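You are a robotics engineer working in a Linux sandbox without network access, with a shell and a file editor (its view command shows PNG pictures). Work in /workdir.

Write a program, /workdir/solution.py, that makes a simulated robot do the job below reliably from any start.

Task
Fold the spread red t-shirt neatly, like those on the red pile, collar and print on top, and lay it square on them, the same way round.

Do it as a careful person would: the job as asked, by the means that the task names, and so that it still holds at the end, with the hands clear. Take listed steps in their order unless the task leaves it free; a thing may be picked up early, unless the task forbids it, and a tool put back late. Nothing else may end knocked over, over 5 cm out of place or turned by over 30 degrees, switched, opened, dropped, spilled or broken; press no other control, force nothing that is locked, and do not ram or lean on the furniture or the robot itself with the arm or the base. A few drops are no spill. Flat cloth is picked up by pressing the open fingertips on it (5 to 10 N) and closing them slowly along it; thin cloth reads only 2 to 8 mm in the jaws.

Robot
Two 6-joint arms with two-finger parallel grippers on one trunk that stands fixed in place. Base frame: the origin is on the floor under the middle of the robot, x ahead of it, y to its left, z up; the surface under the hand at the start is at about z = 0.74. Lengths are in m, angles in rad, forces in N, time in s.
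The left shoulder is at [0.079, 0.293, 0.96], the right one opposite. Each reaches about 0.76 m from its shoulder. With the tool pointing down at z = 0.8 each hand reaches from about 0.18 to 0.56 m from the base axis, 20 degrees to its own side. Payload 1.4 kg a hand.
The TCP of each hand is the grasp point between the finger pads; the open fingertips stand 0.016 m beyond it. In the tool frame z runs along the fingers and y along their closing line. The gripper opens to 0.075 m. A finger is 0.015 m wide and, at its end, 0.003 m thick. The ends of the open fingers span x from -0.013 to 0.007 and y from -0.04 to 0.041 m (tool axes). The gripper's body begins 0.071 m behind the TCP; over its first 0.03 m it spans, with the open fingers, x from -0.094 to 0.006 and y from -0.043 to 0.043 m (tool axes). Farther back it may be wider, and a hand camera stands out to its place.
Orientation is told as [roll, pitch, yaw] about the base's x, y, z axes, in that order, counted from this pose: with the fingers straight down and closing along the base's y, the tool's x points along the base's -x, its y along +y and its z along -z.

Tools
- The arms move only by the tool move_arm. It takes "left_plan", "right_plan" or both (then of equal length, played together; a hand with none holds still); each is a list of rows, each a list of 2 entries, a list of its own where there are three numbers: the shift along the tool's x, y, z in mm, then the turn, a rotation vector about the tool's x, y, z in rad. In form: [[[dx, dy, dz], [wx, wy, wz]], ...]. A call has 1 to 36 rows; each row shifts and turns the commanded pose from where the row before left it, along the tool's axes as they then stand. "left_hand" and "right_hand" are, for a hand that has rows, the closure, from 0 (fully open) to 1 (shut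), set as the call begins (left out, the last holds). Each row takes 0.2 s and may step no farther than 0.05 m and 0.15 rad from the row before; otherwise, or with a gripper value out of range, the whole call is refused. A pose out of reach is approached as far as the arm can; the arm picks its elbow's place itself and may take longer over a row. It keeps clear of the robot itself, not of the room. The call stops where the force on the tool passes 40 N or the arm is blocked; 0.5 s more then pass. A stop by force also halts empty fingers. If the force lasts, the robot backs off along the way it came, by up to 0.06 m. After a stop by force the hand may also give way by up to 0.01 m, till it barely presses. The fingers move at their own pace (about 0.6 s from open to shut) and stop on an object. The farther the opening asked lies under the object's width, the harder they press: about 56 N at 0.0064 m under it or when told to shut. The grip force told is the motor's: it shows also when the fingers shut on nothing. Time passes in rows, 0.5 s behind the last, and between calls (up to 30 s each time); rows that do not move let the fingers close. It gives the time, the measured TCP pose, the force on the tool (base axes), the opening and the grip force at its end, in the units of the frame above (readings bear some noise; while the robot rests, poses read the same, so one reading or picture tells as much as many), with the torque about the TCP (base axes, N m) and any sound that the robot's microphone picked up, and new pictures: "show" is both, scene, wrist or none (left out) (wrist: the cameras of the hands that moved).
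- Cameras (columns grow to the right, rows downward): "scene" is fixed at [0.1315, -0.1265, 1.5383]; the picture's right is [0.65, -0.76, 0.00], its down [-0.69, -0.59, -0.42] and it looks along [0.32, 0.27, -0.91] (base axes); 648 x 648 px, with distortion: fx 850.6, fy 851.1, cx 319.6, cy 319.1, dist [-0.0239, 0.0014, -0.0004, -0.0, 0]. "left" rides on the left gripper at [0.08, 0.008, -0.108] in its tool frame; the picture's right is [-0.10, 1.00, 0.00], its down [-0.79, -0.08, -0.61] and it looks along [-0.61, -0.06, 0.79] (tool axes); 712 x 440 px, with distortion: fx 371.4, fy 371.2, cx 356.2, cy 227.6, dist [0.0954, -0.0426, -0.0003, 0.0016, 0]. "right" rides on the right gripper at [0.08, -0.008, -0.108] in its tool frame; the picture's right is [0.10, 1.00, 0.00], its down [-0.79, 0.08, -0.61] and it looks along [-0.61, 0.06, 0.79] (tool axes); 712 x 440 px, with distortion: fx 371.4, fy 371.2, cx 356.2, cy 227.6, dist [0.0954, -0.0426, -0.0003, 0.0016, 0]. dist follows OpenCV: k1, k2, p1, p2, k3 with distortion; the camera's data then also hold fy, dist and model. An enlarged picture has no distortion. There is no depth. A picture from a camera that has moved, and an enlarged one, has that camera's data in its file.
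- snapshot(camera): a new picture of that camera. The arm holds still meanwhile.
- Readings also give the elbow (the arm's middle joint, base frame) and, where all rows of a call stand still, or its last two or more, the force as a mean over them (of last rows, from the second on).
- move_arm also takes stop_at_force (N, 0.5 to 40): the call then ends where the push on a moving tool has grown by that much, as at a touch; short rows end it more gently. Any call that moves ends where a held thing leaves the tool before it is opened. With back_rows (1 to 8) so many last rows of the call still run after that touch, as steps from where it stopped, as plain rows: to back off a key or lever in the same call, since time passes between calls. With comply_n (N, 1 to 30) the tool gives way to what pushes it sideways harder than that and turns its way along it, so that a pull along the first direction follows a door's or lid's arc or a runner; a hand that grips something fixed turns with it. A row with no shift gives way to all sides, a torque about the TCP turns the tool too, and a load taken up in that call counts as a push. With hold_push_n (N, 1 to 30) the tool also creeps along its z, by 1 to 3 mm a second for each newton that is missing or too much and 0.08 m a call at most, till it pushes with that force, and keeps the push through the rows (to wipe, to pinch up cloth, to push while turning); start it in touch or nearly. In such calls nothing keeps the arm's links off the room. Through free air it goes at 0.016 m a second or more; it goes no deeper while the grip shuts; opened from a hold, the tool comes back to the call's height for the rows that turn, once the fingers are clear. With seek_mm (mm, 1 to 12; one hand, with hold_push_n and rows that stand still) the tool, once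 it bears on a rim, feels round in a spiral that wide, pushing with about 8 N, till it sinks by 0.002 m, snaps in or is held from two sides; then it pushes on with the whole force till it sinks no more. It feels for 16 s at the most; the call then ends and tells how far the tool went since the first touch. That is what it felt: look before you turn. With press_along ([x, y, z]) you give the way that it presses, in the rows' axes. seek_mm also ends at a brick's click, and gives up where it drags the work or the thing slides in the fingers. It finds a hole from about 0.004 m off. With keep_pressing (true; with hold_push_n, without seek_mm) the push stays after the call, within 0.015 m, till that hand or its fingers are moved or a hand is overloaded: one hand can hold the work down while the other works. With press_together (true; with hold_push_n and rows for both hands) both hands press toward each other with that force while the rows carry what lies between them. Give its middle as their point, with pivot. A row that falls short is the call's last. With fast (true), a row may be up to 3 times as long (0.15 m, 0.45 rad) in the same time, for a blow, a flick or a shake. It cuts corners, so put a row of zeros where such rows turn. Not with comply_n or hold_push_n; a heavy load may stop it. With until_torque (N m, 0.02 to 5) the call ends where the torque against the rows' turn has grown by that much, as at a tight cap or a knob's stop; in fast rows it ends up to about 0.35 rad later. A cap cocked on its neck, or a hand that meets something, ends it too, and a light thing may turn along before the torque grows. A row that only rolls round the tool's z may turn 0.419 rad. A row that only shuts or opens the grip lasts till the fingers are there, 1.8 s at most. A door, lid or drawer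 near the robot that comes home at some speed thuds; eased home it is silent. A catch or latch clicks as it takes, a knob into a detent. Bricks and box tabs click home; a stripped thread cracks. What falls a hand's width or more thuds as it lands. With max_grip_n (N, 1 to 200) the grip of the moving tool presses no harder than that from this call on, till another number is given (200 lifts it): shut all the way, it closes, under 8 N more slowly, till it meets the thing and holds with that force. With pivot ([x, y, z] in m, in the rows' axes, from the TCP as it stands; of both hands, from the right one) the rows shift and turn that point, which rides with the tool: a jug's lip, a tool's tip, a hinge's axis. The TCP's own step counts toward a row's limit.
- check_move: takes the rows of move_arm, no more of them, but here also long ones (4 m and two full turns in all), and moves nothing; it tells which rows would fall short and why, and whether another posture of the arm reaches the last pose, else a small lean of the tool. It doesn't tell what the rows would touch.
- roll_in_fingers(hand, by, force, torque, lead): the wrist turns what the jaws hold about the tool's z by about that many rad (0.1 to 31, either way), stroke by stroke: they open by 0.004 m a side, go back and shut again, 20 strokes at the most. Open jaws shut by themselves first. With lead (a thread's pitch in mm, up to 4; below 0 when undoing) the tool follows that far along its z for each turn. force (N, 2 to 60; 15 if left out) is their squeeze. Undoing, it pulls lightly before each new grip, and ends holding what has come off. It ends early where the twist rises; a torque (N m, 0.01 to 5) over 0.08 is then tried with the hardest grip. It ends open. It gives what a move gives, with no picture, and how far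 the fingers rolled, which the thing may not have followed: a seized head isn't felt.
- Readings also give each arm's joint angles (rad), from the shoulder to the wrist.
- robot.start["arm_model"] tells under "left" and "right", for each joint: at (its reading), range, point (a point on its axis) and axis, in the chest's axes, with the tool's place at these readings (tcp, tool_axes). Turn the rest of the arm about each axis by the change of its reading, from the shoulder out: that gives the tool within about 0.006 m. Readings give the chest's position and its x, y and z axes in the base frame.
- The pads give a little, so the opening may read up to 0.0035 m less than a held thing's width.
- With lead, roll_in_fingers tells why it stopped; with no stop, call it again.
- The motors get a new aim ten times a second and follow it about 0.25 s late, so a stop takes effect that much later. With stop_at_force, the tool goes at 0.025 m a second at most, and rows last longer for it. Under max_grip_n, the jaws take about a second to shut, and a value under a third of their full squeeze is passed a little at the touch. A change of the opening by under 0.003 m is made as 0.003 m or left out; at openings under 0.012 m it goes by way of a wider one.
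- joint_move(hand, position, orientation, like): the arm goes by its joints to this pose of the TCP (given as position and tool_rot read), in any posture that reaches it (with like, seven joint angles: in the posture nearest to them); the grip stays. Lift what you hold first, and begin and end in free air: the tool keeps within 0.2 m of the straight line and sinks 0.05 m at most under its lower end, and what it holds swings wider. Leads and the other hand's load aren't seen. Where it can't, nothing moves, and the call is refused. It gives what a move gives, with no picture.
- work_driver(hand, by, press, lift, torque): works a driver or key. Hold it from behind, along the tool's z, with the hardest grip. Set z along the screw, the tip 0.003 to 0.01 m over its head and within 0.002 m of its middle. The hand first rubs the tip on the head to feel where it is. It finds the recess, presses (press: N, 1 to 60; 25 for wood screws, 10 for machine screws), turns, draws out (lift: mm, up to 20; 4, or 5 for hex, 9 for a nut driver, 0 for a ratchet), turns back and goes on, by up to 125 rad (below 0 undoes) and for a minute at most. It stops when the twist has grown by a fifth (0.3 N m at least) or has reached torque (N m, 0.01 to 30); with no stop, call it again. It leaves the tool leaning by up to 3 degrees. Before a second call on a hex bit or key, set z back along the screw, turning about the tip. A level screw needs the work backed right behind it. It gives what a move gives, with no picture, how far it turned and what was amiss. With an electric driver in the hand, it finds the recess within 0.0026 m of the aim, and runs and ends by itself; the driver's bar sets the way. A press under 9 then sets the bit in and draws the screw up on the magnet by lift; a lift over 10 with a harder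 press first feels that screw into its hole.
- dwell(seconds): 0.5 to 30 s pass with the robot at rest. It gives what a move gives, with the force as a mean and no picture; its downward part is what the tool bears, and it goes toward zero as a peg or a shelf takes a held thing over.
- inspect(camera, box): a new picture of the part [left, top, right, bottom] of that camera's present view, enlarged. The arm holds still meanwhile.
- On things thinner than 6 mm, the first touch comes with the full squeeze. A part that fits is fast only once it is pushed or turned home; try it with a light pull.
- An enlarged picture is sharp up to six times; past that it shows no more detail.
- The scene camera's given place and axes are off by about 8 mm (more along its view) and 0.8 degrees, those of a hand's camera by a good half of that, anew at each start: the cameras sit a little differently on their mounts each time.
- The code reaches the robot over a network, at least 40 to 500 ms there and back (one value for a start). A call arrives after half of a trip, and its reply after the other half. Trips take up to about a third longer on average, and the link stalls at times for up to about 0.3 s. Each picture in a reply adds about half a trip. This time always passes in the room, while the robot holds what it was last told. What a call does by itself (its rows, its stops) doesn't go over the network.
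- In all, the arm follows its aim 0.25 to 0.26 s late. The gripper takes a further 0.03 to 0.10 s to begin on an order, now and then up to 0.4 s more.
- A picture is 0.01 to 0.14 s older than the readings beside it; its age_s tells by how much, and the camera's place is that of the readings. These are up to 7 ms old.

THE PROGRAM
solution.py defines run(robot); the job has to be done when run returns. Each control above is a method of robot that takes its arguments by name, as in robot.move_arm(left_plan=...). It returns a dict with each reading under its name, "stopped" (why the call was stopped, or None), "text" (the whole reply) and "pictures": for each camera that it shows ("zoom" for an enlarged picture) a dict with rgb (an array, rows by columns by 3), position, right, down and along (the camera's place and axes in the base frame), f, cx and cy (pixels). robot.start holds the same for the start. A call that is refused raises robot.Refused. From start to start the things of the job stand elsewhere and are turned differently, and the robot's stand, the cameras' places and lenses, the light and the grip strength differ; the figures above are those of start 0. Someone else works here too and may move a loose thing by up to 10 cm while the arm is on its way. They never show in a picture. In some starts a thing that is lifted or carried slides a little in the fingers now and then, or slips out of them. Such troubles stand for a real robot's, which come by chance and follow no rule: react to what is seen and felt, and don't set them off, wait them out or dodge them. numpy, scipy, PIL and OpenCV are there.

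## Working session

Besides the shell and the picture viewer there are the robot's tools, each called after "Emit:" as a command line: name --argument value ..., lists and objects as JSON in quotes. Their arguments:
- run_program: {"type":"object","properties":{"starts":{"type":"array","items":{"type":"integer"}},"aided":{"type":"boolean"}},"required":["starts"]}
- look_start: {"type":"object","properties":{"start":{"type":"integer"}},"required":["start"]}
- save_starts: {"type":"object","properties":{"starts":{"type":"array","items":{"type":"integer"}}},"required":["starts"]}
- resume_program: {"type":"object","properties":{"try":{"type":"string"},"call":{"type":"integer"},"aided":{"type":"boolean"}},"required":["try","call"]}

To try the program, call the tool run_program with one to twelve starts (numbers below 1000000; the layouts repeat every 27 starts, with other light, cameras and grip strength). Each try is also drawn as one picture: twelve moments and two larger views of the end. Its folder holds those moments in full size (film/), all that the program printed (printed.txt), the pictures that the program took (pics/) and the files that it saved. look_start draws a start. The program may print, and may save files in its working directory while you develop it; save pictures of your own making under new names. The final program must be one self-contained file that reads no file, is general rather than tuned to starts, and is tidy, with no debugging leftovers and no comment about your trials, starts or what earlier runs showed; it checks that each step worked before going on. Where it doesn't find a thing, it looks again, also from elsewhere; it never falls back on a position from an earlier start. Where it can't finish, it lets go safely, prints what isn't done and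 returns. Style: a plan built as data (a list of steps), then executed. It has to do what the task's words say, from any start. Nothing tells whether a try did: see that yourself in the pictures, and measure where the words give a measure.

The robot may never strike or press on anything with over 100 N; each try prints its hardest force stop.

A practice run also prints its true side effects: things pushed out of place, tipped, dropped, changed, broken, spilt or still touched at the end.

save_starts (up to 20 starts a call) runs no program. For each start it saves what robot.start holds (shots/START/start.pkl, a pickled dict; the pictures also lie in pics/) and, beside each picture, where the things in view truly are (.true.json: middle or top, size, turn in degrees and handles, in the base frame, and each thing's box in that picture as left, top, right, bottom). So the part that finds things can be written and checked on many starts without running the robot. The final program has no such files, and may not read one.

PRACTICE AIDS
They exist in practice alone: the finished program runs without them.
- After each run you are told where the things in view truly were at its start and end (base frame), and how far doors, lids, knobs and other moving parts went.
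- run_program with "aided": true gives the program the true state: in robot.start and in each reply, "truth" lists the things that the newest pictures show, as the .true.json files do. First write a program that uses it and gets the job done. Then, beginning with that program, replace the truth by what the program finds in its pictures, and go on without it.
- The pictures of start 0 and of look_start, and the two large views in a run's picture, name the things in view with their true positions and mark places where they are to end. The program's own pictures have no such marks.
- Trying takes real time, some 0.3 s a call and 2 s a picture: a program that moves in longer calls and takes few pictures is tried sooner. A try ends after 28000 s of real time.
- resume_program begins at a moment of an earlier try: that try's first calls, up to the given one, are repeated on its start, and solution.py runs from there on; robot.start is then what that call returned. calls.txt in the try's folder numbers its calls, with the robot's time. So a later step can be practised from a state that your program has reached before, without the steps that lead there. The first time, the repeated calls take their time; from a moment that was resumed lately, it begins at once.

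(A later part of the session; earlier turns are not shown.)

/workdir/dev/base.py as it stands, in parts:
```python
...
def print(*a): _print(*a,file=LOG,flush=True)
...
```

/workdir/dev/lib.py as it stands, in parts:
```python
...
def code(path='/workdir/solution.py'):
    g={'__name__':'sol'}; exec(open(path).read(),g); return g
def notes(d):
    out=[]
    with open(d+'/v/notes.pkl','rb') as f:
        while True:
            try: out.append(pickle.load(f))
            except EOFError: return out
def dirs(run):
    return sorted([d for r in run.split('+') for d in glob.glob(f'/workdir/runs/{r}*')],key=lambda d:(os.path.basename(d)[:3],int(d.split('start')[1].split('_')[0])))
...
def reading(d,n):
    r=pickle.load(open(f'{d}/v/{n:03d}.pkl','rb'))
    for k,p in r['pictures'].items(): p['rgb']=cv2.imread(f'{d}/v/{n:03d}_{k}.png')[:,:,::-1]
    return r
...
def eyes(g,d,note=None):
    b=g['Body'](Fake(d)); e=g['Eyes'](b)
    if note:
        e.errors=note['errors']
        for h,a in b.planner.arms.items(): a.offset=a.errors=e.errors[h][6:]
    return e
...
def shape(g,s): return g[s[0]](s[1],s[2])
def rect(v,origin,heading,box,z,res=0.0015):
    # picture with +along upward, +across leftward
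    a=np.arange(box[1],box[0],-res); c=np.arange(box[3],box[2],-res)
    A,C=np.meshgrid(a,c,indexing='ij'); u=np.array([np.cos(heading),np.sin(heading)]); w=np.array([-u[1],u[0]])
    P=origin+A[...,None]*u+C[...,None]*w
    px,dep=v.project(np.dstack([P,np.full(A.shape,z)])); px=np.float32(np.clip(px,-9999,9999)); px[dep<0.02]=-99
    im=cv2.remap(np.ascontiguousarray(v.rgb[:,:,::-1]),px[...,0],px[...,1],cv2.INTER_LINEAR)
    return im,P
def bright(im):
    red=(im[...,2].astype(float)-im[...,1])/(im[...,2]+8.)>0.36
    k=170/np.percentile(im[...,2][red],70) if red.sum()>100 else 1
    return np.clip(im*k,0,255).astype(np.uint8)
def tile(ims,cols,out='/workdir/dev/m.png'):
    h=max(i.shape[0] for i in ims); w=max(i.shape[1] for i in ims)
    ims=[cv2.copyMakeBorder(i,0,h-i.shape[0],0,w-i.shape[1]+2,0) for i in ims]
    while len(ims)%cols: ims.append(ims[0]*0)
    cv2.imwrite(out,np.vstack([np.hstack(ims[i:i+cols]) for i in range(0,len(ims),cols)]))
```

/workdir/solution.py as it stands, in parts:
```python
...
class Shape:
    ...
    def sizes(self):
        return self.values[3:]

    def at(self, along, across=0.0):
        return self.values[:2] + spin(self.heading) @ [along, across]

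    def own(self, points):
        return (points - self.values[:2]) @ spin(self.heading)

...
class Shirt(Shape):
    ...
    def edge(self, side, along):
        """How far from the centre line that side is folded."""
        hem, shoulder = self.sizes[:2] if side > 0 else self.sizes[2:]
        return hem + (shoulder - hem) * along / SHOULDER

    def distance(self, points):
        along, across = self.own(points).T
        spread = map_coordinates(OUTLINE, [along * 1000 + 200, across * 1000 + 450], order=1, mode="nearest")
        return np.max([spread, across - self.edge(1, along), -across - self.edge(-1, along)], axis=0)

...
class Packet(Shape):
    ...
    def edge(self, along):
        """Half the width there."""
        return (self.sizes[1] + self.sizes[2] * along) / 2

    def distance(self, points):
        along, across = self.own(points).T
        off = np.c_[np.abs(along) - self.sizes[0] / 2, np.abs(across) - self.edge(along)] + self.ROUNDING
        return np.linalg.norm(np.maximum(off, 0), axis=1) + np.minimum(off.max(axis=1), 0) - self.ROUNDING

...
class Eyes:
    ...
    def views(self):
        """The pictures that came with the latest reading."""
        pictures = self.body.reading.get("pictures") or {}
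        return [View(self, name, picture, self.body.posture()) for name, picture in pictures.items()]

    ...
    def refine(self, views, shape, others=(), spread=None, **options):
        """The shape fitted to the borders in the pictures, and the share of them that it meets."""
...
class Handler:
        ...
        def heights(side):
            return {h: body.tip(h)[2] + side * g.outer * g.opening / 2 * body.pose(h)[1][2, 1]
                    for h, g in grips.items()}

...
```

```bash
cd /workdir && cat src/a_motion.py
```

```text
"""Folds the spread t-shirt and lays it on the pile.

The shirt lies on its face. Both sides are folded in, then the hem up to the collar. The packet is
turned round on the table, taken by its crease and draped on the pile, which turns its front up.
The pile stands out of the left hand's reach, so it is pushed nearer for that, and back afterward.
"""

from collections import namedtuple

import cv2
import numpy as np
from scipy.ndimage import map_coordinates
from scipy.spatial.transform import Rotation

HANDS = ("left", "right")
TABLE_Z = 0.74
MAX_GAP = 0.075
TIP = np.array([-0.003, 0.0, 0.016])        # middle of the fingertips, in tool axes
PLATE_FRONT, PLATE_LOW, PLATE_TOP = 0.165, 0.80, 0.868   # the plate that carries the arms
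LAG = np.tile([0.003, 0.010, 0.007, 0.004, 0.005, 0.004], 2)   # by which friction holds each joint back

# Balls that cover an arm: link (upper arm, forearm, wrist, hand), centre in its axes, radius.
BALLS = [(0, .13, 0, 0, .04), (0, .26, 0, 0, .055),
         (1, .077, 0, .02, .037), (1, .14, 0, .035, .04), (1, .2, 0, 0, .035),
         (2, .005, 0, 0, .048), (2, .04, 0, -.08, .03), (2, .071, 0, -.075, .037),
         (2, .046, 0, -.006, .03),
         (3, -.046, 0, -.152, .035), (3, -.046, 0, -.115, .032),
         (3, -.08, .032, -.084, .02), (3, -.08, -.032, -.084, .02),
         (3, -.008, .028, -.08, .018), (3, -.008, -.028, -.08, .018),
         (3, .085, 0, -.108, .02), (3, .035, 0, -.12, .01),
         (3, 0, .025, -.04, .014), (3, 0, -.025, -.04, .014), (3, 0, 0, 0, .015)]
RADII = np.array([ball[4] for ball in BALLS])
BULKY = slice(0, 17)                        # all but the fingers


class Failure(Exception):
    """A step could not be done."""


class Setback(Failure):
    """A step went wrong, but it can be begun again."""


def turn(vector):
    return Rotation.from_rotvec(vector).as_matrix()


def turn_vector(matrix):
    return Rotation.from_matrix(matrix).as_rotvec()


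def wrap(angle):
    return (angle + np.pi) % (2 * np.pi) - np.pi


def unit(angle):
    return np.array([np.cos(angle), np.sin(angle)])


def spin(angle):
    return np.array([unit(angle), unit(angle + np.pi / 2)]).T


def attitude(R):
    """Yaw of the closing line, its slope (lean), and the tool's tilt about it."""
    return np.stack([np.arctan2(-R[..., 0, 1], R[..., 1, 1]),
                     np.arcsin(np.clip(R[..., 2, 1], -1, 1)),
                     np.arctan2(-R[..., 2, 0], -R[..., 2, 2])], -1)


# ---------------------------------------------------------------- moving the arms

class Goal:
    """Where the fingertips are wanted, in which attitude, and how much each part matters."""

    def __init__(self, place, z, yaw=0.0, lean=0.0, tilt=0.0, care=(1.0, 1.0, 1.0), firm=1.0):
        self.tip = np.array([place[0], place[1], z], float)
        self.angles = np.array([yaw, lean, tilt], float)
        self.care = np.array(care, float)
        self.firm = firm


class Arm:
    """Forward kinematics of one arm, for many postures at once."""

    JOINTS = [0, 1, 3, 4, 5, 6]
    SAG = np.array([0, 0.008, 0.005, 0, 0, 0])      # by which each joint gives under the arm's weight
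    # The readings are zeroed with the tool over the table, which takes this much off each joint's error.
    ZEROED = np.array([[0, 0.16, 0.31, 0.23, 0, 0], [0, 0, 0, 0, 0, 0], [0, 0.37, 0.2, 0, 0, 0]])

    def __init__(self, model, chest):
        self.at, self.range, point, axis = (np.array(model[key], float)[self.JOINTS]
                                            for key in ("at", "range", "point", "axis"))
        self.point = point + chest
        axis /= np.linalg.norm(axis, axis=1)[:, None]
        self.cross = np.array([np.cross(np.eye(3), a) for a in axis])
        self.tcp = np.array(model["tcp"]) + chest
        self.axes = Rotation.from_matrix(np.array(model["tool_axes"]).T).as_matrix()
        self.errors = np.zeros(9)           # what the true joint angles and place have over their readings
        p, pitch = self.point, axis[3]
        frames = []
        for origin, x in ((p[1], p[2] - p[1]), (p[2], p[3] - p[2]),
                          (p[3], axis[4] * np.sign(axis[4] @ (p[4] - p[3])))):
            x = x / np.linalg.norm(x)
            frames.append((origin, np.c_[x, pitch, np.cross(x, pitch)]))
        frames.append((self.tcp, self.axes))
        self.balls = np.array([frames[b[0]][0] + frames[b[0]][1] @ b[1:4] for b in BALLS])
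        self.ball_joint = np.array([(1, 2, 3, 5)[b[0]] for b in BALLS])

    def reckon(self, postures):
        """Fingertips, tool axes and ball centres for each row of joint angles, as the robot has them."""
        n = len(postures)
        R, t = np.tile(np.eye(3), (n, 1, 1)), np.zeros((n, 3))
        balls = np.empty((n, len(BALLS), 3))
        for i, K in enumerate(self.cross):
            a = (postures[:, i] - self.at[i])[:, None, None]
            Q = np.eye(3) + np.sin(a) * K + (1 - np.cos(a)) * (K @ K)
            t = t + np.einsum("nij,nj->ni", R, self.point[i] - Q @ self.point[i])
            R = R @ Q
            mine = self.ball_joint == i
            balls[:, mine] = np.einsum("nij,kj->nki", R, self.balls[mine]) + t[:, None]
        return R @ (self.tcp + self.axes @ TIP) + t, R @ self.axes, balls

    def place(self, postures, errors=None):
        """The same as they truly are."""
        errors = self.errors if errors is None else errors
        tip, R, balls = self.reckon(postures + self.SAG + errors[:6])
        shift = self.ZEROED @ errors[:6] + errors[6:]
        return tip + shift, R, balls + shift


class Planner:
    """Finds postures of both arms that meet their goals and keep clear of everything else."""

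    def __init__(self, start):
        chest = np.array(start["chest position"])
        self.arms = {h: Arm(start["arm_model"][h], chest) for h in HANDS}
        self.obstacles = []                 # boxes as (middle, half size)

    @staticmethod
    def joints(q, hand):
        return q[..., :6] if hand == "left" else q[..., 6:]

    def pose(self, q, hand, errors=None):
        """Where the fingertips truly are at these readings, and the tool's axes."""
        tip, R, _ = self.arms[hand].place(self.joints(q, hand)[None], errors)
        return tip[0], R[0]

    def commanded(self, q, hand):
        """The TCP and tool axes that the robot reckons for these joint angles."""
        tip, R, _ = self.arms[hand].reckon(self.joints(q, hand)[None])
        return tip[0] - R[0] @ TIP, R[0]

    def _misfit(self, q, goals, before, stay):
        parts, balls = [stay * (q - before)], []
        for hand, arm in self.arms.items():
            joints = self.joints(q, hand)
            tip, R, centres = arm.place(joints)
            balls.append(centres)
            goal = goals.get(hand)
            if goal is None:
                parts.append(300 * (joints - self.joints(before, hand)))
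                continue
            parts += [400 * goal.firm * (tip - goal.tip), goal.care * wrap(attitude(R) - goal.angles)]
            slack = np.minimum(joints - arm.range[:, 0], arm.range[:, 1] - joints)
            parts.append(40 * np.minimum(slack - 0.1, 0))
            parts.append([1.5, 10] * np.minimum(joints[:, 2:3] - [1.0, 0.62], 0))
            # The robot guards its plate by the readings, so they have to keep clear of it as well.
            x, z = np.minimum(centres, arm.reckon(joints)[2])[:, 2:, 0], centres[:, 2:, 2]
            off = np.stack([x - PLATE_FRONT, np.maximum(z - PLATE_TOP, PLATE_LOW - z)], -1)
            parts.append(200 * np.minimum(self._outside(off) - RADII[2:] - 0.015, 0))
            parts.append(200 * np.minimum(centres[:, BULKY, 2] - RADII[BULKY] - TABLE_Z - 0.02, 0))
            for middle, half in self.obstacles:
                off = np.abs(centres[:, BULKY] - middle) - half
                parts.append(200 * np.minimum(self._outside(off) - RADII[BULKY] - 0.012, 0))
        apart = np.linalg.norm(balls[0][:, :, None] - balls[1][:, None], axis=-1)
        apart = apart - RADII[:, None] - RADII[None]
        parts.append(200 * np.minimum(apart.min(axis=2) - 0.035, 0))
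        return np.hstack(parts)

    @staticmethod
    def _outside(off):
        return np.linalg.norm(np.maximum(off, 0), axis=-1) + np.minimum(off.max(axis=-1), 0)

    def solve(self, goals, before, stay=0.3):
        """The twelve joint angles, near those before, that fit the goals best."""
        q, damping = before.copy(), 1.0
        for _ in range(60):
            r = self._misfit(np.vstack([q, q + 1e-5 * np.eye(12)]), goals, before, stay)
            J = (r[1:] - r[0]).T / 1e-5
            tries = damping * np.array([0.03, 0.3, 3.0, 30.0, 300.0, 3000.0])
            steps = np.array([np.linalg.solve(J.T @ J + d * np.eye(12), -J.T @ r[0]) for d in tries])
            steps *= np.minimum(1, 0.3 / (np.abs(steps).max(axis=1, keepdims=True) + 1e-12))
            costs = (self._misfit(q + steps, goals, before, stay) ** 2).sum(axis=1)
            best = costs.argmin()
            if costs[best] > r[0] @ r[0] - 1e-5:
                break
            q, damping = q + steps[best], float(np.clip(tries[best], 0.1, 1e3))
        return q

    def route(self, waypoints, q, stride):
        """Postures along straight lines through the waypoints (each a goal for the same hands)."""
        postures, last = [], None
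        for goals in waypoints:
            here = {h: self.pose(q, h) for h in goals}
            begin = {h: last[h].angles if last else attitude(here[h][1]) for h in goals}
            count = max(max(np.linalg.norm(g.tip - here[h][0]) / stride,
                            abs(g.angles[0] - begin[h][0]) / 0.3,
                            np.linalg.norm(g.angles[1:] - begin[h][1:]) / 0.14) for h, g in goals.items())
            count = max(1, int(np.ceil(count - 0.05)))
            for i in range(1, count + 1):
                s = i / count
                between = {h: Goal((1 - s) * here[h][0] + s * g.tip, (1 - s) * here[h][0][2] + s * g.tip[2],
                                   *(begin[h] + s * (g.angles - begin[h])), care=g.care, firm=g.firm)
                           for h, g in goals.items()}
                q = self.solve(between, q, stay=0.3 if i < count else 0.1)
                postures.append(q)
            last = goals
        return postures


class Body:
    """Moves the real arms along planned routes and keeps the latest readings."""

    def __init__(self, robot):
        self.robot = robot
        self.reading = robot.start
        self.planner = Planner(robot.start)
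        self.commanded = self.planner.commanded
        self.way = np.zeros(12)             # the way that each joint moved last
        self.aim = {h: self.commanded(self.posture(), h) for h in HANDS}
        self.shut = dict.fromkeys(HANDS, False)

    def posture(self):
        return np.concatenate([np.array(self.reading[h + "_joint angles"])[Arm.JOINTS] for h in HANDS])

    def pose(self, hand):
        return self.planner.pose(self.posture(), hand)

    def tip(self, hand):
        return self.pose(hand)[0]

    def gap(self, hand):
        return self.reading[hand + "_finger_gap"]

    def here(self, hand, shift=(0, 0), rise=0.0, **options):
        """A goal at, or near, where the hand is now."""
        tip, R = self.pose(hand)
        return Goal(tip[:2] + shift, tip[2] + rise, *attitude(R), **options)

    def send(self, rows, gaps=None, **options):
        """One call of move_arm. Tells whether it ran to its end."""
        for hand, gap in (gaps or {}).items():
            options[hand + "_hand"] = float(np.clip(1 - gap / MAX_GAP, 0, 1))
            self.shut[hand] = gap == 0
        self.reading = self.robot.move_arm(**{h + "_plan": r for h, r in rows.items()}, **options)
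        done = not self.reading["stopped"] and "out of reach" not in self.reading["text"]
        for hand in rows:
            p, R = self.aim[hand]
            if done and "hold_push_n" in options:
                way = R @ options.get("press_along", [0, 0, 1])
                self.aim[hand] = p + way * ((self.commanded(self.posture(), hand)[0] - p) @ way + 0.003), R
            else:
                (p1, R1), gain = self.commanded(self.posture() + LAG * self.way, hand), 0.6 if done else 1.0
                self.aim[hand] = p + gain * (p1 - p), R @ turn(gain * turn_vector(R.T @ R1))
        return done

    def wait(self, hands, count=1, **options):
        return self.send({h: [[[0, 0, 0], [0, 0, 0]]] * count for h in hands}, **options)

    def play(self, poses, show="none", **options):
        """Commands equally long lists of (TCP, axes), one for each moving hand."""
        rows, ends = {h: [] for h in poses}, []
        now = {h: self.aim[h] for h in poses}
        for step in zip(*poses.values()):
            step = dict(zip(poses, step))
            shift = {h: p - now[h][0] for h, (p, R) in step.items()}
            twist = {h: turn_vector(now[h][1].T @ R) for h, (p, R) in step.items()}
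            count = int(max(max(np.linalg.norm(shift[h]) / 0.049, np.linalg.norm(twist[h]) / 0.148)
                            for h in step)) + 1
            for i in range(count):
                ends.append({})
                for h in step:
                    p, R = now[h]
                    rows[h].append([(1000 * (R @ turn(twist[h] * i / count)).T @ shift[h] / count).tolist(),
                                    (twist[h] / count).tolist()])
                    ends[-1][h] = p + shift[h] * (i + 1) / count, R @ turn(twist[h] * (i + 1) / count)
            now = step
        for i in range(0, len(ends), 36):
            self.aim.update(ends[i:i + 36][-1])
            if not self.send({h: r[i:i + 36] for h, r in rows.items()},
                             show=show if i + 36 >= len(ends) else "none", **options):
                return False
        return True

    def move(self, waypoints, stride=0.045, **options):
        """Goes through the waypoints, leading each joint by its lag. Tells whether it got through."""
        if isinstance(waypoints, dict):
            waypoints = [waypoints]
        last, poses = self.posture(), {h: [] for h in waypoints[0]}
        for q in self.planner.route(waypoints, last, stride):
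            self.way = np.clip(self.way + (q - last) / 0.004, -1, 1)
            last = q
            for hand in poses:
                poses[hand].append(self.commanded(q + LAG * self.way, hand))
        return self.play(poses, **options)

    def shove(self, waypoints, stride, **options):
        """Like move, for hands that bear on something: what the command is ahead of them stays."""
        first = self.posture()
        postures = self.planner.route(waypoints, first, stride)
        poses = {}
        for hand in waypoints[0]:
            (p0, R0), (p, R) = self.commanded(first, hand), self.aim[hand]
            poses[hand] = [(pi + p - p0, R @ R0.T @ Ri) for pi, Ri in (self.commanded(q, hand) for q in postures)]
        return self.play(poses, **options)

    def settle(self, goals, within=0.003, **options):
        """Makes up for what the soft joints leave short of these goals. Tells what is left."""
        for tried in range(3):
            error = max(np.linalg.norm(g.tip - self.tip(h)) for h, g in goals.items())
            if error < within * (1 + tried / 2) or tried == 2:
                return error
            self.move(goals, **options)
```

```bash
cd /workdir && cat src/b_vision.py
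```

```text
# ---------------------------------------------------------------- shapes

CELL = 0.005
GRID = np.stack(np.meshgrid(np.arange(-0.1, 1.1, CELL), np.arange(-1.0, 0.8, CELL), indexing="ij"), -1)

# Half of the spread shirt's outline, as (along, across) from the middle of the hem.
HALF_OUTLINE = np.array([(0, .182), (.29, .182), (.275, .219), (.375, .278), (.452, .148),
                         (.485, .066), (.498, .057), (.487, .03), (.484, 0)])
SHOULDER = 0.47                             # from the hem to where a side fold meets the shoulder
OPEN = 1.0                                  # stands for a fold line that is not there yet


def outline_distances():
    """A map of the signed distance to the spread shirt's outline, in steps of 1 mm."""
    corners = np.vstack([HALF_OUTLINE, HALF_OUTLINE[-2::-1] * [1, -1]]) + [0.2, 0.45]
    inside = cv2.fillPoly(np.zeros((900, 900), np.uint8), [np.int32(corners[:, ::-1] * 1000)], 1)
    depth = [cv2.distanceTransform(m, cv2.DIST_L2, cv2.DIST_MASK_PRECISE) for m in (1 - inside, inside)]
    return cv2.GaussianBlur(depth[0] - depth[1], (0, 0), 1.0) / 1000


OUTLINE = outline_distances()


class Shape:
    """Something flat that lies on the table: place, heading and sizes in one vector, and its heights."""

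    def __init__(self, values, heights):
        self.values = np.array(values, float)
        self.heights = heights

    @property
    def heading(self):
        return self.values[2]

    @property
    def sizes(self):
        return self.values[3:]

    def at(self, along, across=0.0):
        return self.values[:2] + spin(self.heading) @ [along, across]

    def own(self, points):
        return (points - self.values[:2]) @ spin(self.heading)

    def changed(self, values):
        return type(self)(values, self.heights)

    def moved(self, middle, heading):
        """The same shape with its middle and heading as given."""
        return self.changed([*(middle - self.MIDDLE * unit(heading)), heading, *self.sizes])

    def toward(self, other, share):
        """The same shape, this share of the way to the other's place and heading."""
        return self.moved(self.middle + share * (other.middle - self.middle),
                          self.heading + share * (other.heading - self.heading))

    @property
    def middle(self):
        return self.at(self.MIDDLE)

    def distances(self):
        """How far outside of the shape each cell of the grid lies."""
        return self.distance(GRID.reshape(-1, 2)).reshape(GRID.shape[:2])


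class Shirt(Shape):
    """The shirt at full length. Sizes: its left and its right fold line, each at hem and shoulder."""

    MIDDLE = 0.255
    SOLID = 0.245                           # how far ahead of the middle all layers reach

    def edge(self, side, along):
        """How far from the centre line that side is folded."""
        hem, shoulder = self.sizes[:2] if side > 0 else self.sizes[2:]
        return hem + (shoulder - hem) * along / SHOULDER

    def distance(self, points):
        along, across = self.own(points).T
        spread = map_coordinates(OUTLINE, [along * 1000 + 200, across * 1000 + 450], order=1, mode="nearest")
        return np.max([spread, across - self.edge(1, along), -across - self.edge(-1, along)], axis=0)

    def spread(self):
        return np.where(self.sizes < OPEN / 2, 0.01, 0.0)


class Packet(Shape):
    """A folded shirt or a pile of them, headed toward the collar. Sizes: length, width and flare."""

    MIDDLE = 0.0
    SOLID = 0.065
    ROUNDING = 0.01

    def edge(self, along):
        """Half the width there."""
        return (self.sizes[1] + self.sizes[2] * along) / 2

    def distance(self, points):
        along, across = self.own(points).T
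        off = np.c_[np.abs(along) - self.sizes[0] / 2, np.abs(across) - self.edge(along)] + self.ROUNDING
        return np.linalg.norm(np.maximum(off, 0), axis=1) + np.minimum(off.max(axis=1), 0) - self.ROUNDING

    def spread(self):
        return np.array([0.015, 0.015, 0.05])


# ---------------------------------------------------------------- seeing

def fit(misfit, guess, spread, weight, scales=(0.02, 0.008, 0.004, 0.003)):
    """Robust least squares: the values, each within about its spread of the guess, of least misfit."""
    free = np.diag(spread)[spread > 0]
    x = np.zeros(len(free))
    for scale in scales:
        for _ in range(3):
            r = misfit(guess + x @ free)
            J = np.array([misfit(guess + x @ free + 0.01 * step) - r for step in free]).T / 0.01
            w = weight * scale ** 2 / (scale ** 2 + r ** 2) ** 2
            x -= np.linalg.solve(J.T @ (w[:, None] * J) + np.eye(len(x)), J.T @ (w * r) + x)
    return guess + x @ free


class View:
    """One picture: where it shows red cloth and bare table, and the sight lines along their border."""

    def __init__(self, eyes, name, picture, q):
        self.eyes, self.name, self.q = eyes, name, q
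        place, axes = np.array(picture["position"]), np.array([picture[k] for k in ("right", "down", "along")]).T
        if name in HANDS:
            tcp, R = eyes.planner.commanded(q, name)
            place, axes = R.T @ (place - tcp) - TIP, R.T @ axes
        self.mount = place, axes            # as told; of a hand's camera from the fingertips, in tool axes
        self.lens = np.array([[picture["f"], 0, picture["cx"]],
                              [0, picture.get("fy", picture["f"]), picture["cy"]], [0, 0, 1]])
        self.distortion = np.array(picture.get("dist", np.zeros(5)), float)
        colour = cv2.GaussianBlur(np.float32(picture["rgb"]), (0, 0), 1.0)
        red, green = colour[..., 0], colour[..., 1]
        cloth = cv2.morphologyEx(np.uint8((red - green) / (red + 8) > 0.36), cv2.MORPH_OPEN, np.ones((3, 3)))
        borders = [c for c in cv2.findContours(cloth, cv2.RETR_EXTERNAL, cv2.CHAIN_APPROX_NONE)[0] if len(c) > 60]
        filled = cv2.drawContours(np.zeros_like(cloth), borders, -1, 1, cv2.FILLED)
        free = self._clear_of_arms(cloth.shape)
        bright = green > 0.5 * np.percentile(green[cloth == 0], 80)
        table = np.uint8(bright & (filled == 0) & free)
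        self.kind = np.float32(filled & free) - table
        self.printed = np.float32(bright & (filled > cloth) & free)
        beside_table = cv2.dilate(cv2.erode(table, np.ones((3, 3))), np.ones((9, 9))) & free
        beside_table[:2] = beside_table[-2:] = beside_table[:, :2] = beside_table[:, -2:] = 0
        pixels = np.vstack([c[:, 0] for c in borders] + [np.zeros((1, 2), int)])
        pixels = pixels[beside_table[pixels[:, 1], pixels[:, 0]] > 0][::5]
        self.lines = np.ones((len(pixels), 3))
        if len(pixels):
            self.lines[:, :2] = cv2.undistortPoints(np.float64(pixels[:, None]), self.lens, self.distortion)[:, 0]

    def _clear_of_arms(self, size):
        free = np.ones(size, np.uint8)
        for hand, arm in self.eyes.planner.arms.items():
            if hand != self.name:
                balls = arm.place(Planner.joints(self.q, hand)[None])[2][0]
                pixels, depths = self.project(balls)
                for pixel, depth, radius in zip(pixels, depths, RADII):
                    if depth > 0.05 and np.abs(pixel).max() < 2000:
                        cv2.circle(free, np.int32(pixel).tolist(), int(self.lens[0, 0] * (radius + 0.025) / depth), 0, -1)
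        return free > 0

    def camera(self, errors=None):
        """The camera's true place and axes, given the errors of its mount and of its arm."""
        errors = self.eyes.errors[self.name] if errors is None else errors
        place, axes = self.mount
        if self.name == "scene":
            return place + errors[:3], turn(errors[3:6]) @ axes
        tip, R = self.eyes.planner.pose(self.q, self.name, errors[6:])
        return tip + R @ (place + errors[:3]), R @ turn(errors[3:6]) @ axes

    def project(self, points):
        place, axes = self.camera()
        x, y, depth = np.moveaxis((points - place) @ axes, -1, 0)
        x, y = x / np.maximum(depth, 1e-3), y / np.maximum(depth, 1e-3)
        r2 = np.minimum(x * x + y * y, 1.6)
        gain = 1 + self.distortion[0] * r2 + self.distortion[1] * r2 ** 2
        return np.stack([x * gain, y * gain], -1) * self.lens.diagonal()[:2] + self.lens[:2, 2], depth

    def from_above(self, image, z):
        """What the image holds for each cell of the grid, taken to lie at that height."""
        pixels = np.float32(np.clip(self.project(np.dstack([GRID, np.full(GRID.shape[:2], z)]))[0], -9999, 9999))
        return cv2.remap(image, pixels[..., 0], pixels[..., 1], cv2.INTER_NEAREST)

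    def border(self, heights, errors=None):
        """Where the border's sight lines cross each of these heights."""
        place, axes = self.camera(errors)
        lines = self.lines @ axes.T
        slope = lines[:, :2] / np.minimum(lines[:, 2:], -0.05)
        return np.array([place[:2] + slope * (z - place[2]) for z in heights])


def clearance(shape, border):
    """By how much each sight line passes the shape; below zero where it cuts into it."""
    return shape.distance(border.reshape(-1, 2)).reshape(border.shape[:2]).min(axis=0)


class Eyes:
    """Calibrates the three cameras and both arms, and finds shapes in their pictures."""

    # Place and turn of a camera on its mount; for a hand also the errors of its arm's joints and place.
    SCENE_SPREAD = np.array([0.009] * 3 + [0.012] * 3)
    HAND_SPREAD = np.array([0.004] * 3 + [0.006] * 3 + [0.006, 0.006, 0.01, 0.05, 0.03, 0.045, 0.002, 0.003, 0.0015])

    def __init__(self, body):
        self.body, self.planner = body, body.planner
        self.errors = {"scene": np.zeros(6), "left": np.zeros(15), "right": np.zeros(15)}

    def views(self):
        """The pictures that came with the latest reading."""
        pictures = self.body.reading.get("pictures") or {}
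        return [View(self, name, picture, self.body.posture()) for name, picture in pictures.items()]

    def search(self, views, expected, reach, swing, others=()):
        """The shape at the place and heading, this near to the expected, that covers the red best.
        None where too little of it would be red."""
        seen = np.sign(sum(v.from_above(v.kind, np.mean(expected.heights)) * (2 if v.name == "scene" else 1)
                           for v in views))
        for other in others:
            seen[other.distances() < 0.025] = 0
        half = 70
        patch = (np.stack(np.indices((2 * half + 1,) * 2), -1).reshape(-1, 2) - half) * CELL
        middles = GRID[half:-half, half:-half]
        best = (-np.inf, None)
        for heading in expected.heading + np.arange(-swing, swing + 0.01, 0.08):
            distance = expected.moved(np.zeros(2), heading).distance(patch).reshape(2 * half + 1, -1)
            score = cv2.matchTemplate(seen, np.float32(np.where(distance < 0, 1, -1.0 * (distance < 0.02))), cv2.TM_CCORR)
            away = np.linalg.norm(middles - expected.middle, axis=-1)
            score = np.where(away < reach, score - 50 * away, -np.inf)
            cell = np.unravel_index(score.argmax(), score.shape)
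            best = max(best, (score[cell], expected.moved(middles[cell], heading)), key=lambda pair: pair[0])
        return best[1] if seen[best[1].distances() < 0].mean() > 0.4 else None

    def astray(self, views, shape, others=(), beyond=0.03):
        """The area of cloth that the scene camera shows this far or farther outside the shapes."""
        outside = np.min([s.distances() for s in (shape, *others)], axis=0) > beyond
        return CELL ** 2 * sum((v.from_above(v.kind, shape.heights[-1])[outside] > 0).sum()
                               for v in views if v.name == "scene")

    def bare(self, views, shape):
        """The area well within the shape where the views show the bare table instead."""
        inside = shape.distances() < -0.015
        votes = sum(v.from_above(v.kind, shape.heights[0])[inside] * (2 if v.name == "scene" else 1) for v in views)
        return CELL ** 2 * np.sum(votes < -1)

    def printed(self, views, shape):
        """The largest area of print that any of the views shows on the shape."""
        inside = shape.distances() < -0.01
        return CELL ** 2 * max(v.from_above(v.printed, shape.heights[-1])[inside].sum() for v in views)

    def border(self, views, shape, others=(), within=0.05, focus=None):
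        """The border lines that may belong to the shape, and how much each one counts."""
        borders, weights = [], []
        for view in views:
            border = view.border(shape.heights)
            near = np.abs(clearance(shape, border))
            mine = near < within
            for other in others:
                mine &= near < np.abs(clearance(other, view.border(other.heights)))
            if focus is not None:
                mine &= np.linalg.norm(border[0] - focus[0], axis=1) < focus[1]
            place = view.camera()[0]
            slant = np.linalg.norm(border[0] - place[:2], axis=1) / (place[2] - TABLE_Z)
            borders.append(border[:, mine])
            weights.append(((0.3 if view.name == "scene" else 0.1) / (1 + slant ** 4))[mine])
        return np.concatenate(borders, axis=1), np.concatenate(weights)

    def refine(self, views, shape, others=(), spread=None, **options):
        """The shape fitted to the borders in the pictures, and the share of them that it meets."""
        border, weights = self.border(views, shape, others, **options)
        if len(weights) < 20:
            return shape, 0.0
        spread = np.r_[0.03, 0.03, 0.1, shape.spread()] if spread is None else spread
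        shape = shape.changed(fit(lambda v: clearance(shape.changed(v), border), shape.values, spread, weights))
        return shape, weights @ (np.abs(clearance(shape, border)) < 0.008) / weights.sum()

    def calibrate(self, views, shirt, others):
        """Finds the errors of cameras and joints with which all views of the spread shirt agree.
        Tells where the shirt lies, and the share of the borders that it meets."""
        parts = {"scene": slice(3, 9), "left": slice(9, 24), "right": slice(24, 39)}
        spread = np.r_[0.05, 0.05, 0.1, self.SCENE_SPREAD, self.HAND_SPREAD, self.HAND_SPREAD]
        mine, weights = [], []
        for view in views:
            border = view.border(shirt.heights)
            near = np.abs(clearance(shirt, border))
            keep = (near < 0.08) & (np.linalg.norm(border[0] - view.camera()[0][:2], axis=1) < 0.65)
            for other in others:
                keep &= near < np.abs(clearance(other, view.border(other.heights)))
            mine.append(keep)
            weights.append(np.full(keep.sum(), 0.3 if view.name == "scene" else 0.1))
        borders = {}

        def misfits(values):
            moved = shirt.changed([*values[:3], *shirt.sizes])
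            for i, view in enumerate(views):
                errors = values[parts[view.name]]
                key = (i, errors.tobytes())
                if key not in borders:
                    borders[key] = view.border(shirt.heights, errors)[:, mine[i]]
                yield clearance(moved, borders[key])

        values = fit(lambda v: np.concatenate(list(misfits(v))), np.r_[shirt.values[:3], np.zeros(36)],
                     spread, np.concatenate(weights), scales=(0.04, 0.02, 0.008, 0.004))
        self.errors = {name: values[part] for name, part in parts.items()}
        for hand, arm in self.planner.arms.items():
            arm.errors = self.errors[hand][6:]
        met = np.abs(np.concatenate(list(misfits(values)))) < 0.008
        return shirt.changed([*values[:3], *shirt.sizes]), np.average(met, weights=np.concatenate(weights))
```

```bash
cd /workdir && sed -n 255,372p src/c_job.py; cat mk.sh; cat dev/wrap.py
```

```text
        rock(dict.fromkeys(grips, -0.003))
        cloth = heights(-1)
        rock({h: cloth[h] - table[h] + g.bias for h, g in grips.items()})
        NOTE(self, "level", {h: np.array([cloth[h] - table[h], heights(-1)[h] - cloth[h], heights(1)[h] - table[h]]) * 1000 for h in grips})

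    def pinch(self, grips):
        """Presses the open fingertips on the cloth and shuts them. Tells where the inner ones stood."""
        body = self.body
        views = self.approach([{h: g.goal(self.shirt, rise, firm) for h, g in grips.items()}
                               for rise, firm in ((0.09, 0.1), (0.05, 0.5), (0.032, 1.0), (0.024, 1.0))],
                              self.shirt, gaps={h: g.opening for h, g in grips.items()})
        near = dict.fromkeys(grips, self.shirt)
        for view in views:
            if view.name in grips and isinstance(self.shirt, Shirt):
                shape, share = self.track([view], 0.01, focus=(body.tip(view.name)[:2], 0.16))
                near[view.name] = shape if share > 0.5 else self.shirt
        NOTE(self, "hover", {h: self.shirt.own(s.at(*grips[h].point)) - grips[h].point for h, s in near.items()})
        goals = {h: g.goal(near[h], 0.014) for h, g in grips.items()}
        body.move(goals)
        body.settle(goals, within=0.005)
        self.press(grips, PINCH_PUSH)
        layered = {h: g for h, g in grips.items() if isinstance(g, LayeredGrip)}
        if layered:
            self.level(layered)
        before, ways = {h: body.tip(h)[:2] for h in grips}, {h: g.way_out(self.shirt) for h, g in grips.items()}
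        poses = {}
        for hand, grip in grips.items():
            (p, R), shift = body.aim[hand], np.r_[ways[hand], 0] * grip.follow * (NEARLY_SHUT - grip.opening) / 2
            poses[hand] = [(p + shift * share, R) for share in (0.5, 1, 1, 1)]
        body.play(poses, "both", gaps=dict.fromkeys(grips, 0), hold_push_n=PINCH_PUSH, press_along=self.downward(grips))
        for hand, grip in layered.items():
            # A hand that was drawn outward bore on its outer finger alone; another try makes up for that.
            grip.bias += -0.0012 if (body.tip(hand)[:2] - before[hand]) @ ways[hand] > 0.001 else 0.0012
        self.shirt = self.track(self.eyes.views(), 0.05)[0]
        inner = {h: before[h] - ways[h] * g.opening / 2 for h, g in grips.items()}
        held = {h: np.array([self.shirt.own(inner[h])[0], near[h].own(inner[h])[1]]) for h in grips}
        NOTE(self, "pinched", {h: self.shirt.own(body.tip(h)[:2]) for h in grips}, held)
        return held

    def hold(self, grips_for):
        """Pinches till both hands have cloth. Tells which points of the shape they hold."""
        held, grips = {}, grips_for(self.shirt)
        for last in (False, False, True):
            held.update(self.pinch(grips))
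            missed = {h: g for h, g in grips.items() if self.body.gap(h) < (EMPTY if last else g.least)}
            if not missed:
                return held
            together = any(isinstance(g, LayeredGrip) for g in grips.values())
            grips = grips if together else missed
            self.release({h: g.way_out(self.shirt) * 0.012 for h, g in grips.items()})
            if together:
                self.find_shirt()
                for hand, fresh in grips_for(self.shirt).items():
                    grips[hand].point = fresh.point
            for grip in missed.values():
                grip.opening, grip.outside = grip.opening + 0.004, grip.outside + 0.002
        raise Setback("the cloth could not be pinched")

    def holding(self):
        return all(self.body.gap(h) > EMPTY for h in HANDS)

    def carry(self, waypoints, **options):
        """Takes the cloth through the waypoints, and on after a stop. Tells whether both hands kept it."""
        body = self.body
        body.move(waypoints, **options)
        if body.reading["stopped"]:
            nearest = np.argmin([np.linalg.norm(goals["left"].tip - body.tip("left")) for goals in waypoints])
            body.move(waypoints[nearest:], **options)
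        return self.holding()

    def try_lift(self, waypoints, **options):
        """The first bit of a carry. Where the cloth slips there, it is laid back for another try."""
        back = {h: self.body.here(h, rise=0.008) for h in HANDS}
        if not self.carry(waypoints, **options):
            self.body.move(waypoints[-2::-1] + [back], **options)
            raise Setback("the cloth slipped out of the fingers")

    def release(self, shifts, gap=0.03):
        """Opens these hands, brushes each pinched bit of cloth over by its shift, and rises."""
        body = self.body
        body.move([{h: body.here(h, shift * share, 0.004 * share) for h, shift in shifts.items()}
                   for share in (0.1, 0.3, 0.6, 1.0)], gaps=dict.fromkeys(shifts, gap))
        body.move([{h: body.here(h, shift * 0.3, rise, firm=firm) for h, shift in shifts.items()}
                   for rise, firm in ((0.025, 0.5), (0.09, 0.1))])

    def let_go(self):
        """Sets down whatever the hands may hold, and lifts them off it."""
        body = self.body
        gripping = [h for h in HANDS if body.shut[h]]
        if gripping:
            body.move({h: body.here(h, rise=min(0.83 - body.tip(h)[2], 0), firm=0.3) for h in gripping})
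            self.release(dict.fromkeys(gripping, np.zeros(2)))
        body.move({h: body.here(h, rise=max(0.9 - body.tip(h)[2], 0), firm=0.1) for h in HANDS})

    def abreast(self, span, off):
        """A maker of goals for both hands side by side, this far apart and this far off a shape's axis."""
        tilts = {h: attitude(self.body.pose(h)[1])[2] for h in HANDS}

        def goals(shape, along, z, lean, ahead=0.0, higher=0.0):
            return {h: Goal(shape.at(along + s * ahead, off + s * span / 2), z + s * higher,
                            wrap(shape.heading - s * np.pi / 2), s * lean, tilts[h], care=(2, 1, 2))
                    for h, s in SIGN.items()}

        return goals


# ---------------------------------------------------------------- the steps

# Poses from which the left hand, and mirrored the right, view the spread shirt: along, across, z, yaw, tilt.
SURVEY = [(0.20, 0.21, 0.90, -1.9, 0.3), (0.08, 0.17, 0.90, -0.9, 0.0), (0.07, 0.15, 0.85, 0.0, -0.1),
          (0.20, 0.14, 0.90, 1.0, 0.0), (0.30, 0.16, 0.84, -0.4, 0.1)]
# Where the hands look from, one pair of places after the other, till shirt and pile are found.
LOOKOUTS = [((0.33, 0.44), (0.3, -0.46)), ((0.33, 0.2), (0.33, -0.25)), ((0.42, 0.25), (0.36, -0.6))]
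PILE_TOP = TABLE_Z + 0.041
PILE_NEAR = -0.13                           # the y at which both hands reach the pile
FOLDED = 0.245                              # the length of a folded shirt

# How a hand folds its part of a side in: the point of the edge that it takes and that edge's slant, the line
#!/bin/bash
# dev build: mk.sh 'VARIANTS=...'
cd /workdir; cat src/a_motion.py src/b_vision.py src/c_job.py dev/wrap.py > solution.py; echo "${1:-VARIANTS=[{\}]}" >> solution.py


# ======================= dev only
import os,re,pickle,sys
np.set_printoptions(precision=3,suppress=True,linewidth=220)
LOG=open('log.txt','w') if os.path.exists('.link') else sys.stdout
def log(*a): print(*a,file=LOG,flush=True)
def startno():
    m=re.findall(r'start(\d+)',os.getcwd()); return int(m[-1]) if m else -1
class Proxy:
    def __init__(s,robot): s.r=robot; s.start=robot.start; s.Refused=robot.Refused; s.n=0; s.truth={}; s.job=None; s.np=0
    def move_arm(s,**kw):
        o=s.r.move_arm(**kw); s.n+=1
        for t in o.get('truth') or []: s.truth[t['name']+str(round(t['centre'][2],2) if 'folded' in t['name'] else '')]=t
        hands=[h for h in HANDS if h+'_plan' in kw]; PL=s.job.body.planner
        q=np.concatenate([np.array(o[h+'_joint angles'])[Arm.JOINTS] for h in HANDS])
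        log(f"#{s.n} [{o['time']:.1f}] n={len(kw[hands[0]+'_plan'])}",' '.join(f"{k}={round(v,2) if isinstance(v,float) else v}" for k,v in kw.items() if v!='none' and 'plan' not in k),
            ' | '.join(f"{h[0]} {PL.pose(q,h)[0]} a{attitude(PL.pose(q,h)[1]).round(2)} F{np.round(o[h+'_force']).astype(int).tolist()} g{o[h+'_finger_gap']} {o[h+'_gripper_force']}" for h in hands))
        for l in o['text'].split('\n'):
            if l.strip() and not any(l.startswith(k) for k in('time','left_','right_','chest','left joints','right joints','stops so far')): log('      >',l)
        if os.path.exists('.link'):
            os.makedirs('v',exist_ok=True); pickle.dump((kw,{k:v for k,v in o.items() if k not in('pictures','text')},s.job.body.way.copy(),getattr(s.job.body,'planned',None)),open('v/calls.pkl','ab')); s.job.body.planned=None
        if o.get('pictures'):
            s.np+=1
            if os.path.exists('.link'):
                os.makedirs('v',exist_ok=True)
                for k,p in o['pictures'].items(): cv2.imwrite(f'v/{s.n:03d}_{k}.png',np.asarray(p['rgb'])[:,:,::-1])
                pickle.dump(dict({k:v for k,v in o.items() if k!='pictures'},pictures={k:{a:b for a,b in p.items() if a!='rgb'} for k,p in o['pictures'].items()}),open(f'v/{s.n:03d}.pkl','wb'))
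        return o
def NOTE(job,what,*a):
    px=job.body.robot
    if os.path.exists('.link'):
        os.makedirs('v',exist_ok=True)
        pickle.dump(dict(what=what,n=px.n,errors=job.eyes.errors,shapes=[None if s is None else (type(s).__name__,s.values,s.heights) for s in (job.shirt,job.pile)],truth=px.truth),open('v/notes.pkl','ab'))
    if what.startswith('==='): log(what); return
    if not (job.shirt or job.pile): log('  *',what,*a); return
    log('  *',what,*[round(x,4) if isinstance(x,float) else x for x in a],'shirt',(job.shirt or job.pile).values,*(['pile',job.pile.values] if what in('survey','pile') else []))
    t=px.truth.get('small red t-shirt')
    sh=job.shirt or job.pile
    if t and what not in('hover','spots','level','sides','found','approached','raised','checked'):
        log('    truth in own frame: own',np.round([sh.own(np.array(c[:2])) for c in t['own_corners']],3).tolist(),'neck',sh.own(np.array(t['neck'][:2])),'top',t['top_z'],*(['corners',np.round([sh.own(np.array(c[:2])) for c in t['corners']],3).tolist()] if isinstance(sh,Packet) else []))
    if what in('survey','pile','end'): log('    truth pile',[(t['centre'],t['yaw']) for k,t in px.truth.items() if 'folded' in k])
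    if what=='end' and t: log('    truth end',t)
_route=Planner.route
def _r(self,*a):
    out=_route(self,*a)
    if BODY[0]: BODY[0].planned=out[-1]
    return out
Planner.route=_r; BODY=[None]
_run=run; _init=Job.__init__
def _new(self,robot): _init(self,robot); robot.job=self; BODY[0]=self.body
Job.__init__=_new
def run(robot):
    no=startno(); T=VARIANTS[no%len(VARIANTS)] if not isinstance(VARIANTS,dict) else VARIANTS.get(no,{}); log('variant',T); globals().update(T)
    if 'plan' in T: PLAN[:]=T['plan'](PLAN)
    _run(Proxy(robot))
```

```bash
cd /workdir && ls; ls dev; cat dev/lib.py; ls runs 2>/dev/null | tail -5
```

```text
dev
mk.sh
pics
runs
shots
solution.py
src
start0
a.png
acts.py
all_scene.png
base.py
cal.py
cal2.py
cal3.py
cal4.py
cal5.py
cal6.py
cal7.py
cal8.py
cal9.py
cat.py
cv1.py
devlib.py
dstat.py
dstat2.py
dstat3.py
dstat4.py
e1.py
e10.py
e2.py
e3.py
e4.py
e5.py
e6.py
e7.py
e8.py
e9.py
est.py
exp1.py
fc.py
feas.py
fem.py
fitcol.py
fr.py
fstat.py
gv.py
hang.py
hm.py
hstat.py
kin.py
kstat.py
lib.py
lim.py
m.png
m1.png
m2.png
m3.png
mock.py
mock2.py
mont.py
motion.py
near.py
old_job.py
old_job2.py
old_job3.py
old_job_029.py
old_job_031.py
old_job_033.py
old_motion_029.py
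old_motion_031.py
old_vision_029.py
old_vision_031.py
pe.py
pinches.py
pstat.py
pv.py
raw.py
seq.py
short.py
si.py
sk.py
sk2.py
span.py
stage.py
t_cal.py
t_lim.py
t_pile.py
t_pile2.py
t_plan.py
t_sp2.py
t_spots.py
t_tips.py
t_track.py
t_track2.py
t_x.py
thr.py
thr2.py
tops.py
track.npy
track2.npy
tstat.py
v033.py
v034.py
v035.py
vis.py
wrap.py
import sys,glob,pickle,json,os,numpy as np,cv2
SRC={}
def code(path='/workdir/solution.py'):
    g={'__name__':'sol'}; exec(open(path).read(),g); return g
def notes(d):
    out=[]
    with open(d+'/v/notes.pkl','rb') as f:
        while True:
            try: out.append(pickle.load(f))
            except EOFError: return out
def dirs(run):
    return sorted([d for r in run.split('+') for d in glob.glob(f'/workdir/runs/{r}*')],key=lambda d:(os.path.basename(d)[:3],int(d.split('start')[1].split('_')[0])))
def no(d): return int(d.split('start')[1].split('_')[0])
def reading(d,n):
    r=pickle.load(open(f'{d}/v/{n:03d}.pkl','rb'))
    for k,p in r['pictures'].items(): p['rgb']=cv2.imread(f'{d}/v/{n:03d}_{k}.png')[:,:,::-1]
    return r
class Fake:
    def __init__(s,d): s.start=pickle.load(open(f'/workdir/shots/{no(d)%27}/start.pkl','rb'))
def eyes(g,d,note=None):
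    b=g['Body'](Fake(d)); e=g['Eyes'](b)
    if note:
        e.errors=note['errors']
        for h,a in b.planner.arms.items(): a.offset=a.errors=e.errors[h][6:]
    return e
def views(e,d,n):
    e.body.reading=reading(d,n); vs=e.views()
    for v in vs: v.rgb=e.body.reading['pictures'][v.name]['rgb']
    return vs
def shape(g,s): return g[s[0]](s[1],s[2])
def rect(v,origin,heading,box,z,res=0.0015):
    # picture with +along upward, +across leftward
    a=np.arange(box[1],box[0],-res); c=np.arange(box[3],box[2],-res)
    A,C=np.meshgrid(a,c,indexing='ij'); u=np.array([np.cos(heading),np.sin(heading)]); w=np.array([-u[1],u[0]])
    P=origin+A[...,None]*u+C[...,None]*w
    px,dep=v.project(np.dstack([P,np.full(A.shape,z)])); px=np.float32(np.clip(px,-9999,9999)); px[dep<0.02]=-99
    im=cv2.remap(np.ascontiguousarray(v.rgb[:,:,::-1]),px[...,0],px[...,1],cv2.INTER_LINEAR)
    return im,P
def bright(im):
    red=(im[...,2].astype(float)-im[...,1])/(im[...,2]+8.)>0.36
    k=170/np.percentile(im[...,2][red],70) if red.sum()>100 else 1
    return np.clip(im*k,0,255).astype(np.uint8)
def tile(ims,cols,out='/workdir/dev/m.png'):
    h=max(i.shape[0] for i in ims); w=max(i.shape[1] for i in ims)
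    ims=[cv2.copyMakeBorder(i,0,h-i.shape[0],0,w-i.shape[1]+2,0) for i in ims]
    while len(ims)%cols: ims.append(ims[0]*0)
    cv2.imwrite(out,np.vstack([np.hstack(ims[i:i+cols]) for i in range(0,len(ims),cols)]))
037_start1189
037_start1190
037_start1191
037_start1192
037_start1193
```

```bash
cd /workdir/dev && cat > t_corner.py <<'EOF'
import sys; from lib import *
g=code('/workdir/solution.py')
run,step=sys.argv[1],sys.argv[2]; ims=[]
for d in dirs(run):
    N=notes(d); cur=''; first=True
    for i,nt in enumerate(N):
        if nt['what'].startswith('==='): cur=nt['what']
        if step in cur and 'slide' not in cur and nt['what']=='approached' and first:
            first=False
            e=eyes(g,d,nt); vs=views(e,d,nt['n']); sh=shape(g,nt['shapes'][0]); pile=shape(g,nt['shapes'][1])
            row=[]
            pin=[x for x in N[i:] if x['what']=='pinched'][0]
            gaps=reading(d,pin['n'])
            for v in vs:
                if v.name=='scene': continue
                s=g['SIGN'][v.name]
                if type(sh).__name__=='Packet':
                    cr=-sh.sizes[0]/2; corner=(cr,-s*sh.edge(cr))
                else: corner=(0,s*sh.edge(s,0))
                P=sh.at(*corner)
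                f,share=e.refine([v],sh,[pile],np.r_[0.02,0.02,0.01,0*sh.sizes],focus=(P,0.075),within=0.03)
                dl=sh.own(f.at(*corner))-corner
                out=np.sign(corner[1])
                im,W=rect(v,P,sh.heading,(-0.04,0.08,-0.06,0.06),sh.heights[-1]*0.5+sh.heights[0]*0.5,0.0008); im=bright(im)
                for S,col in((sh,(255,255,0)),(f,(0,255,0))):
                    D=S.distance(W.reshape(-1,2)).reshape(W.shape[:2]); im[np.abs(D)<0.0004]=col
                cv2.putText(im,f'{no(d)}{v.name[0]} g{gaps[v.name+"_finger_gap"]*1000:.1f}',(2,12),0,0.45,(255,255,255),1)
                cv2.putText(im,f'{dl[0]*1000:.0f} out{dl[1]*out*1000:.0f} {share:.2f}',(2,142),0,0.45,(255,0,0),1)
                ims.append(im); row.append(f'{v.name[0]} along {dl[0]*1000:5.1f} out {dl[1]*out*1000:5.1f} sh {share:.2f} gap {gaps[v.name+"_finger_gap"]*1000:.1f}')
            print(no(d),sh.sizes.round(3),*row,sep=' | ')
tile(ims,8)
EOF
OMP_NUM_THREADS=1 python3 t_corner.py 037 'lay the'
```

```text
1182 | [ 0.242  0.197 -0.007] | r along   0.0 out  -0.0 sh 0.00 gap 6.1 | l along  -0.0 out   0.0 sh 0.00 gap 5.2
1183 | [ 0.232  0.19  -0.026] | r along   0.0 out  -0.0 sh 0.00 gap 5.5 | l along  -0.0 out  -0.0 sh 0.00 gap 5.3
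1184 | [0.228 0.206 0.041] | r along   0.0 out   0.0 sh 0.00 gap 5.9 | l along   0.0 out  -0.0 sh 0.00 gap 6.7
1185 | [0.242 0.194 0.013] | r along   0.0 out  -0.0 sh 0.00 gap 5.5 | l along   0.0 out   0.0 sh 0.00 gap 4.4
1186 | [ 0.237  0.192 -0.058] | r along   0.1 out   8.3 sh 1.00 gap 5.4 | l along  -0.0 out   0.0 sh 0.00 gap 2.2
1187 | [0.227 0.206 0.062] | r along   0.0 out   0.0 sh 0.00 gap 5.9 | l along  -0.0 out   0.0 sh 0.00 gap 2.9
1188 | [0.228 0.2   0.025] | r along   0.0 out  -0.0 sh 0.00 gap 6.8 | l along  -0.0 out   0.0 sh 0.00 gap 3.9
1189 | [0.239 0.199 0.011] | r along   0.0 out  -0.0 sh 0.00 gap 5.9 | l along  -0.0 out   0.0 sh 0.00 gap 4.0
1190 | [0.239 0.191 0.035] | r along   0.0 out   0.0 sh 0.00 gap 5.3 | l along  -0.0 out  -0.0 sh 0.00 gap 6.6
1191 | [0.245 0.193 0.025] | r along  -0.0 out  -0.0 sh 0.00 gap 7.1 | l along  -0.0 out   0.0 sh 0.00 gap 8.5
1192 | [ 0.231  0.205 -0.025] | r along   0.0 out  -0.0 sh 0.00 gap 6.3 | l along   0.0 out  -0.0 sh 0.00 gap 0.0
1193 | [ 0.234  0.19  -0.011] | r along  -0.0 out   0.0 sh 0.00 gap 5.3 | l along   0.0 out  -0.0 sh 0.00 gap 6.5
```

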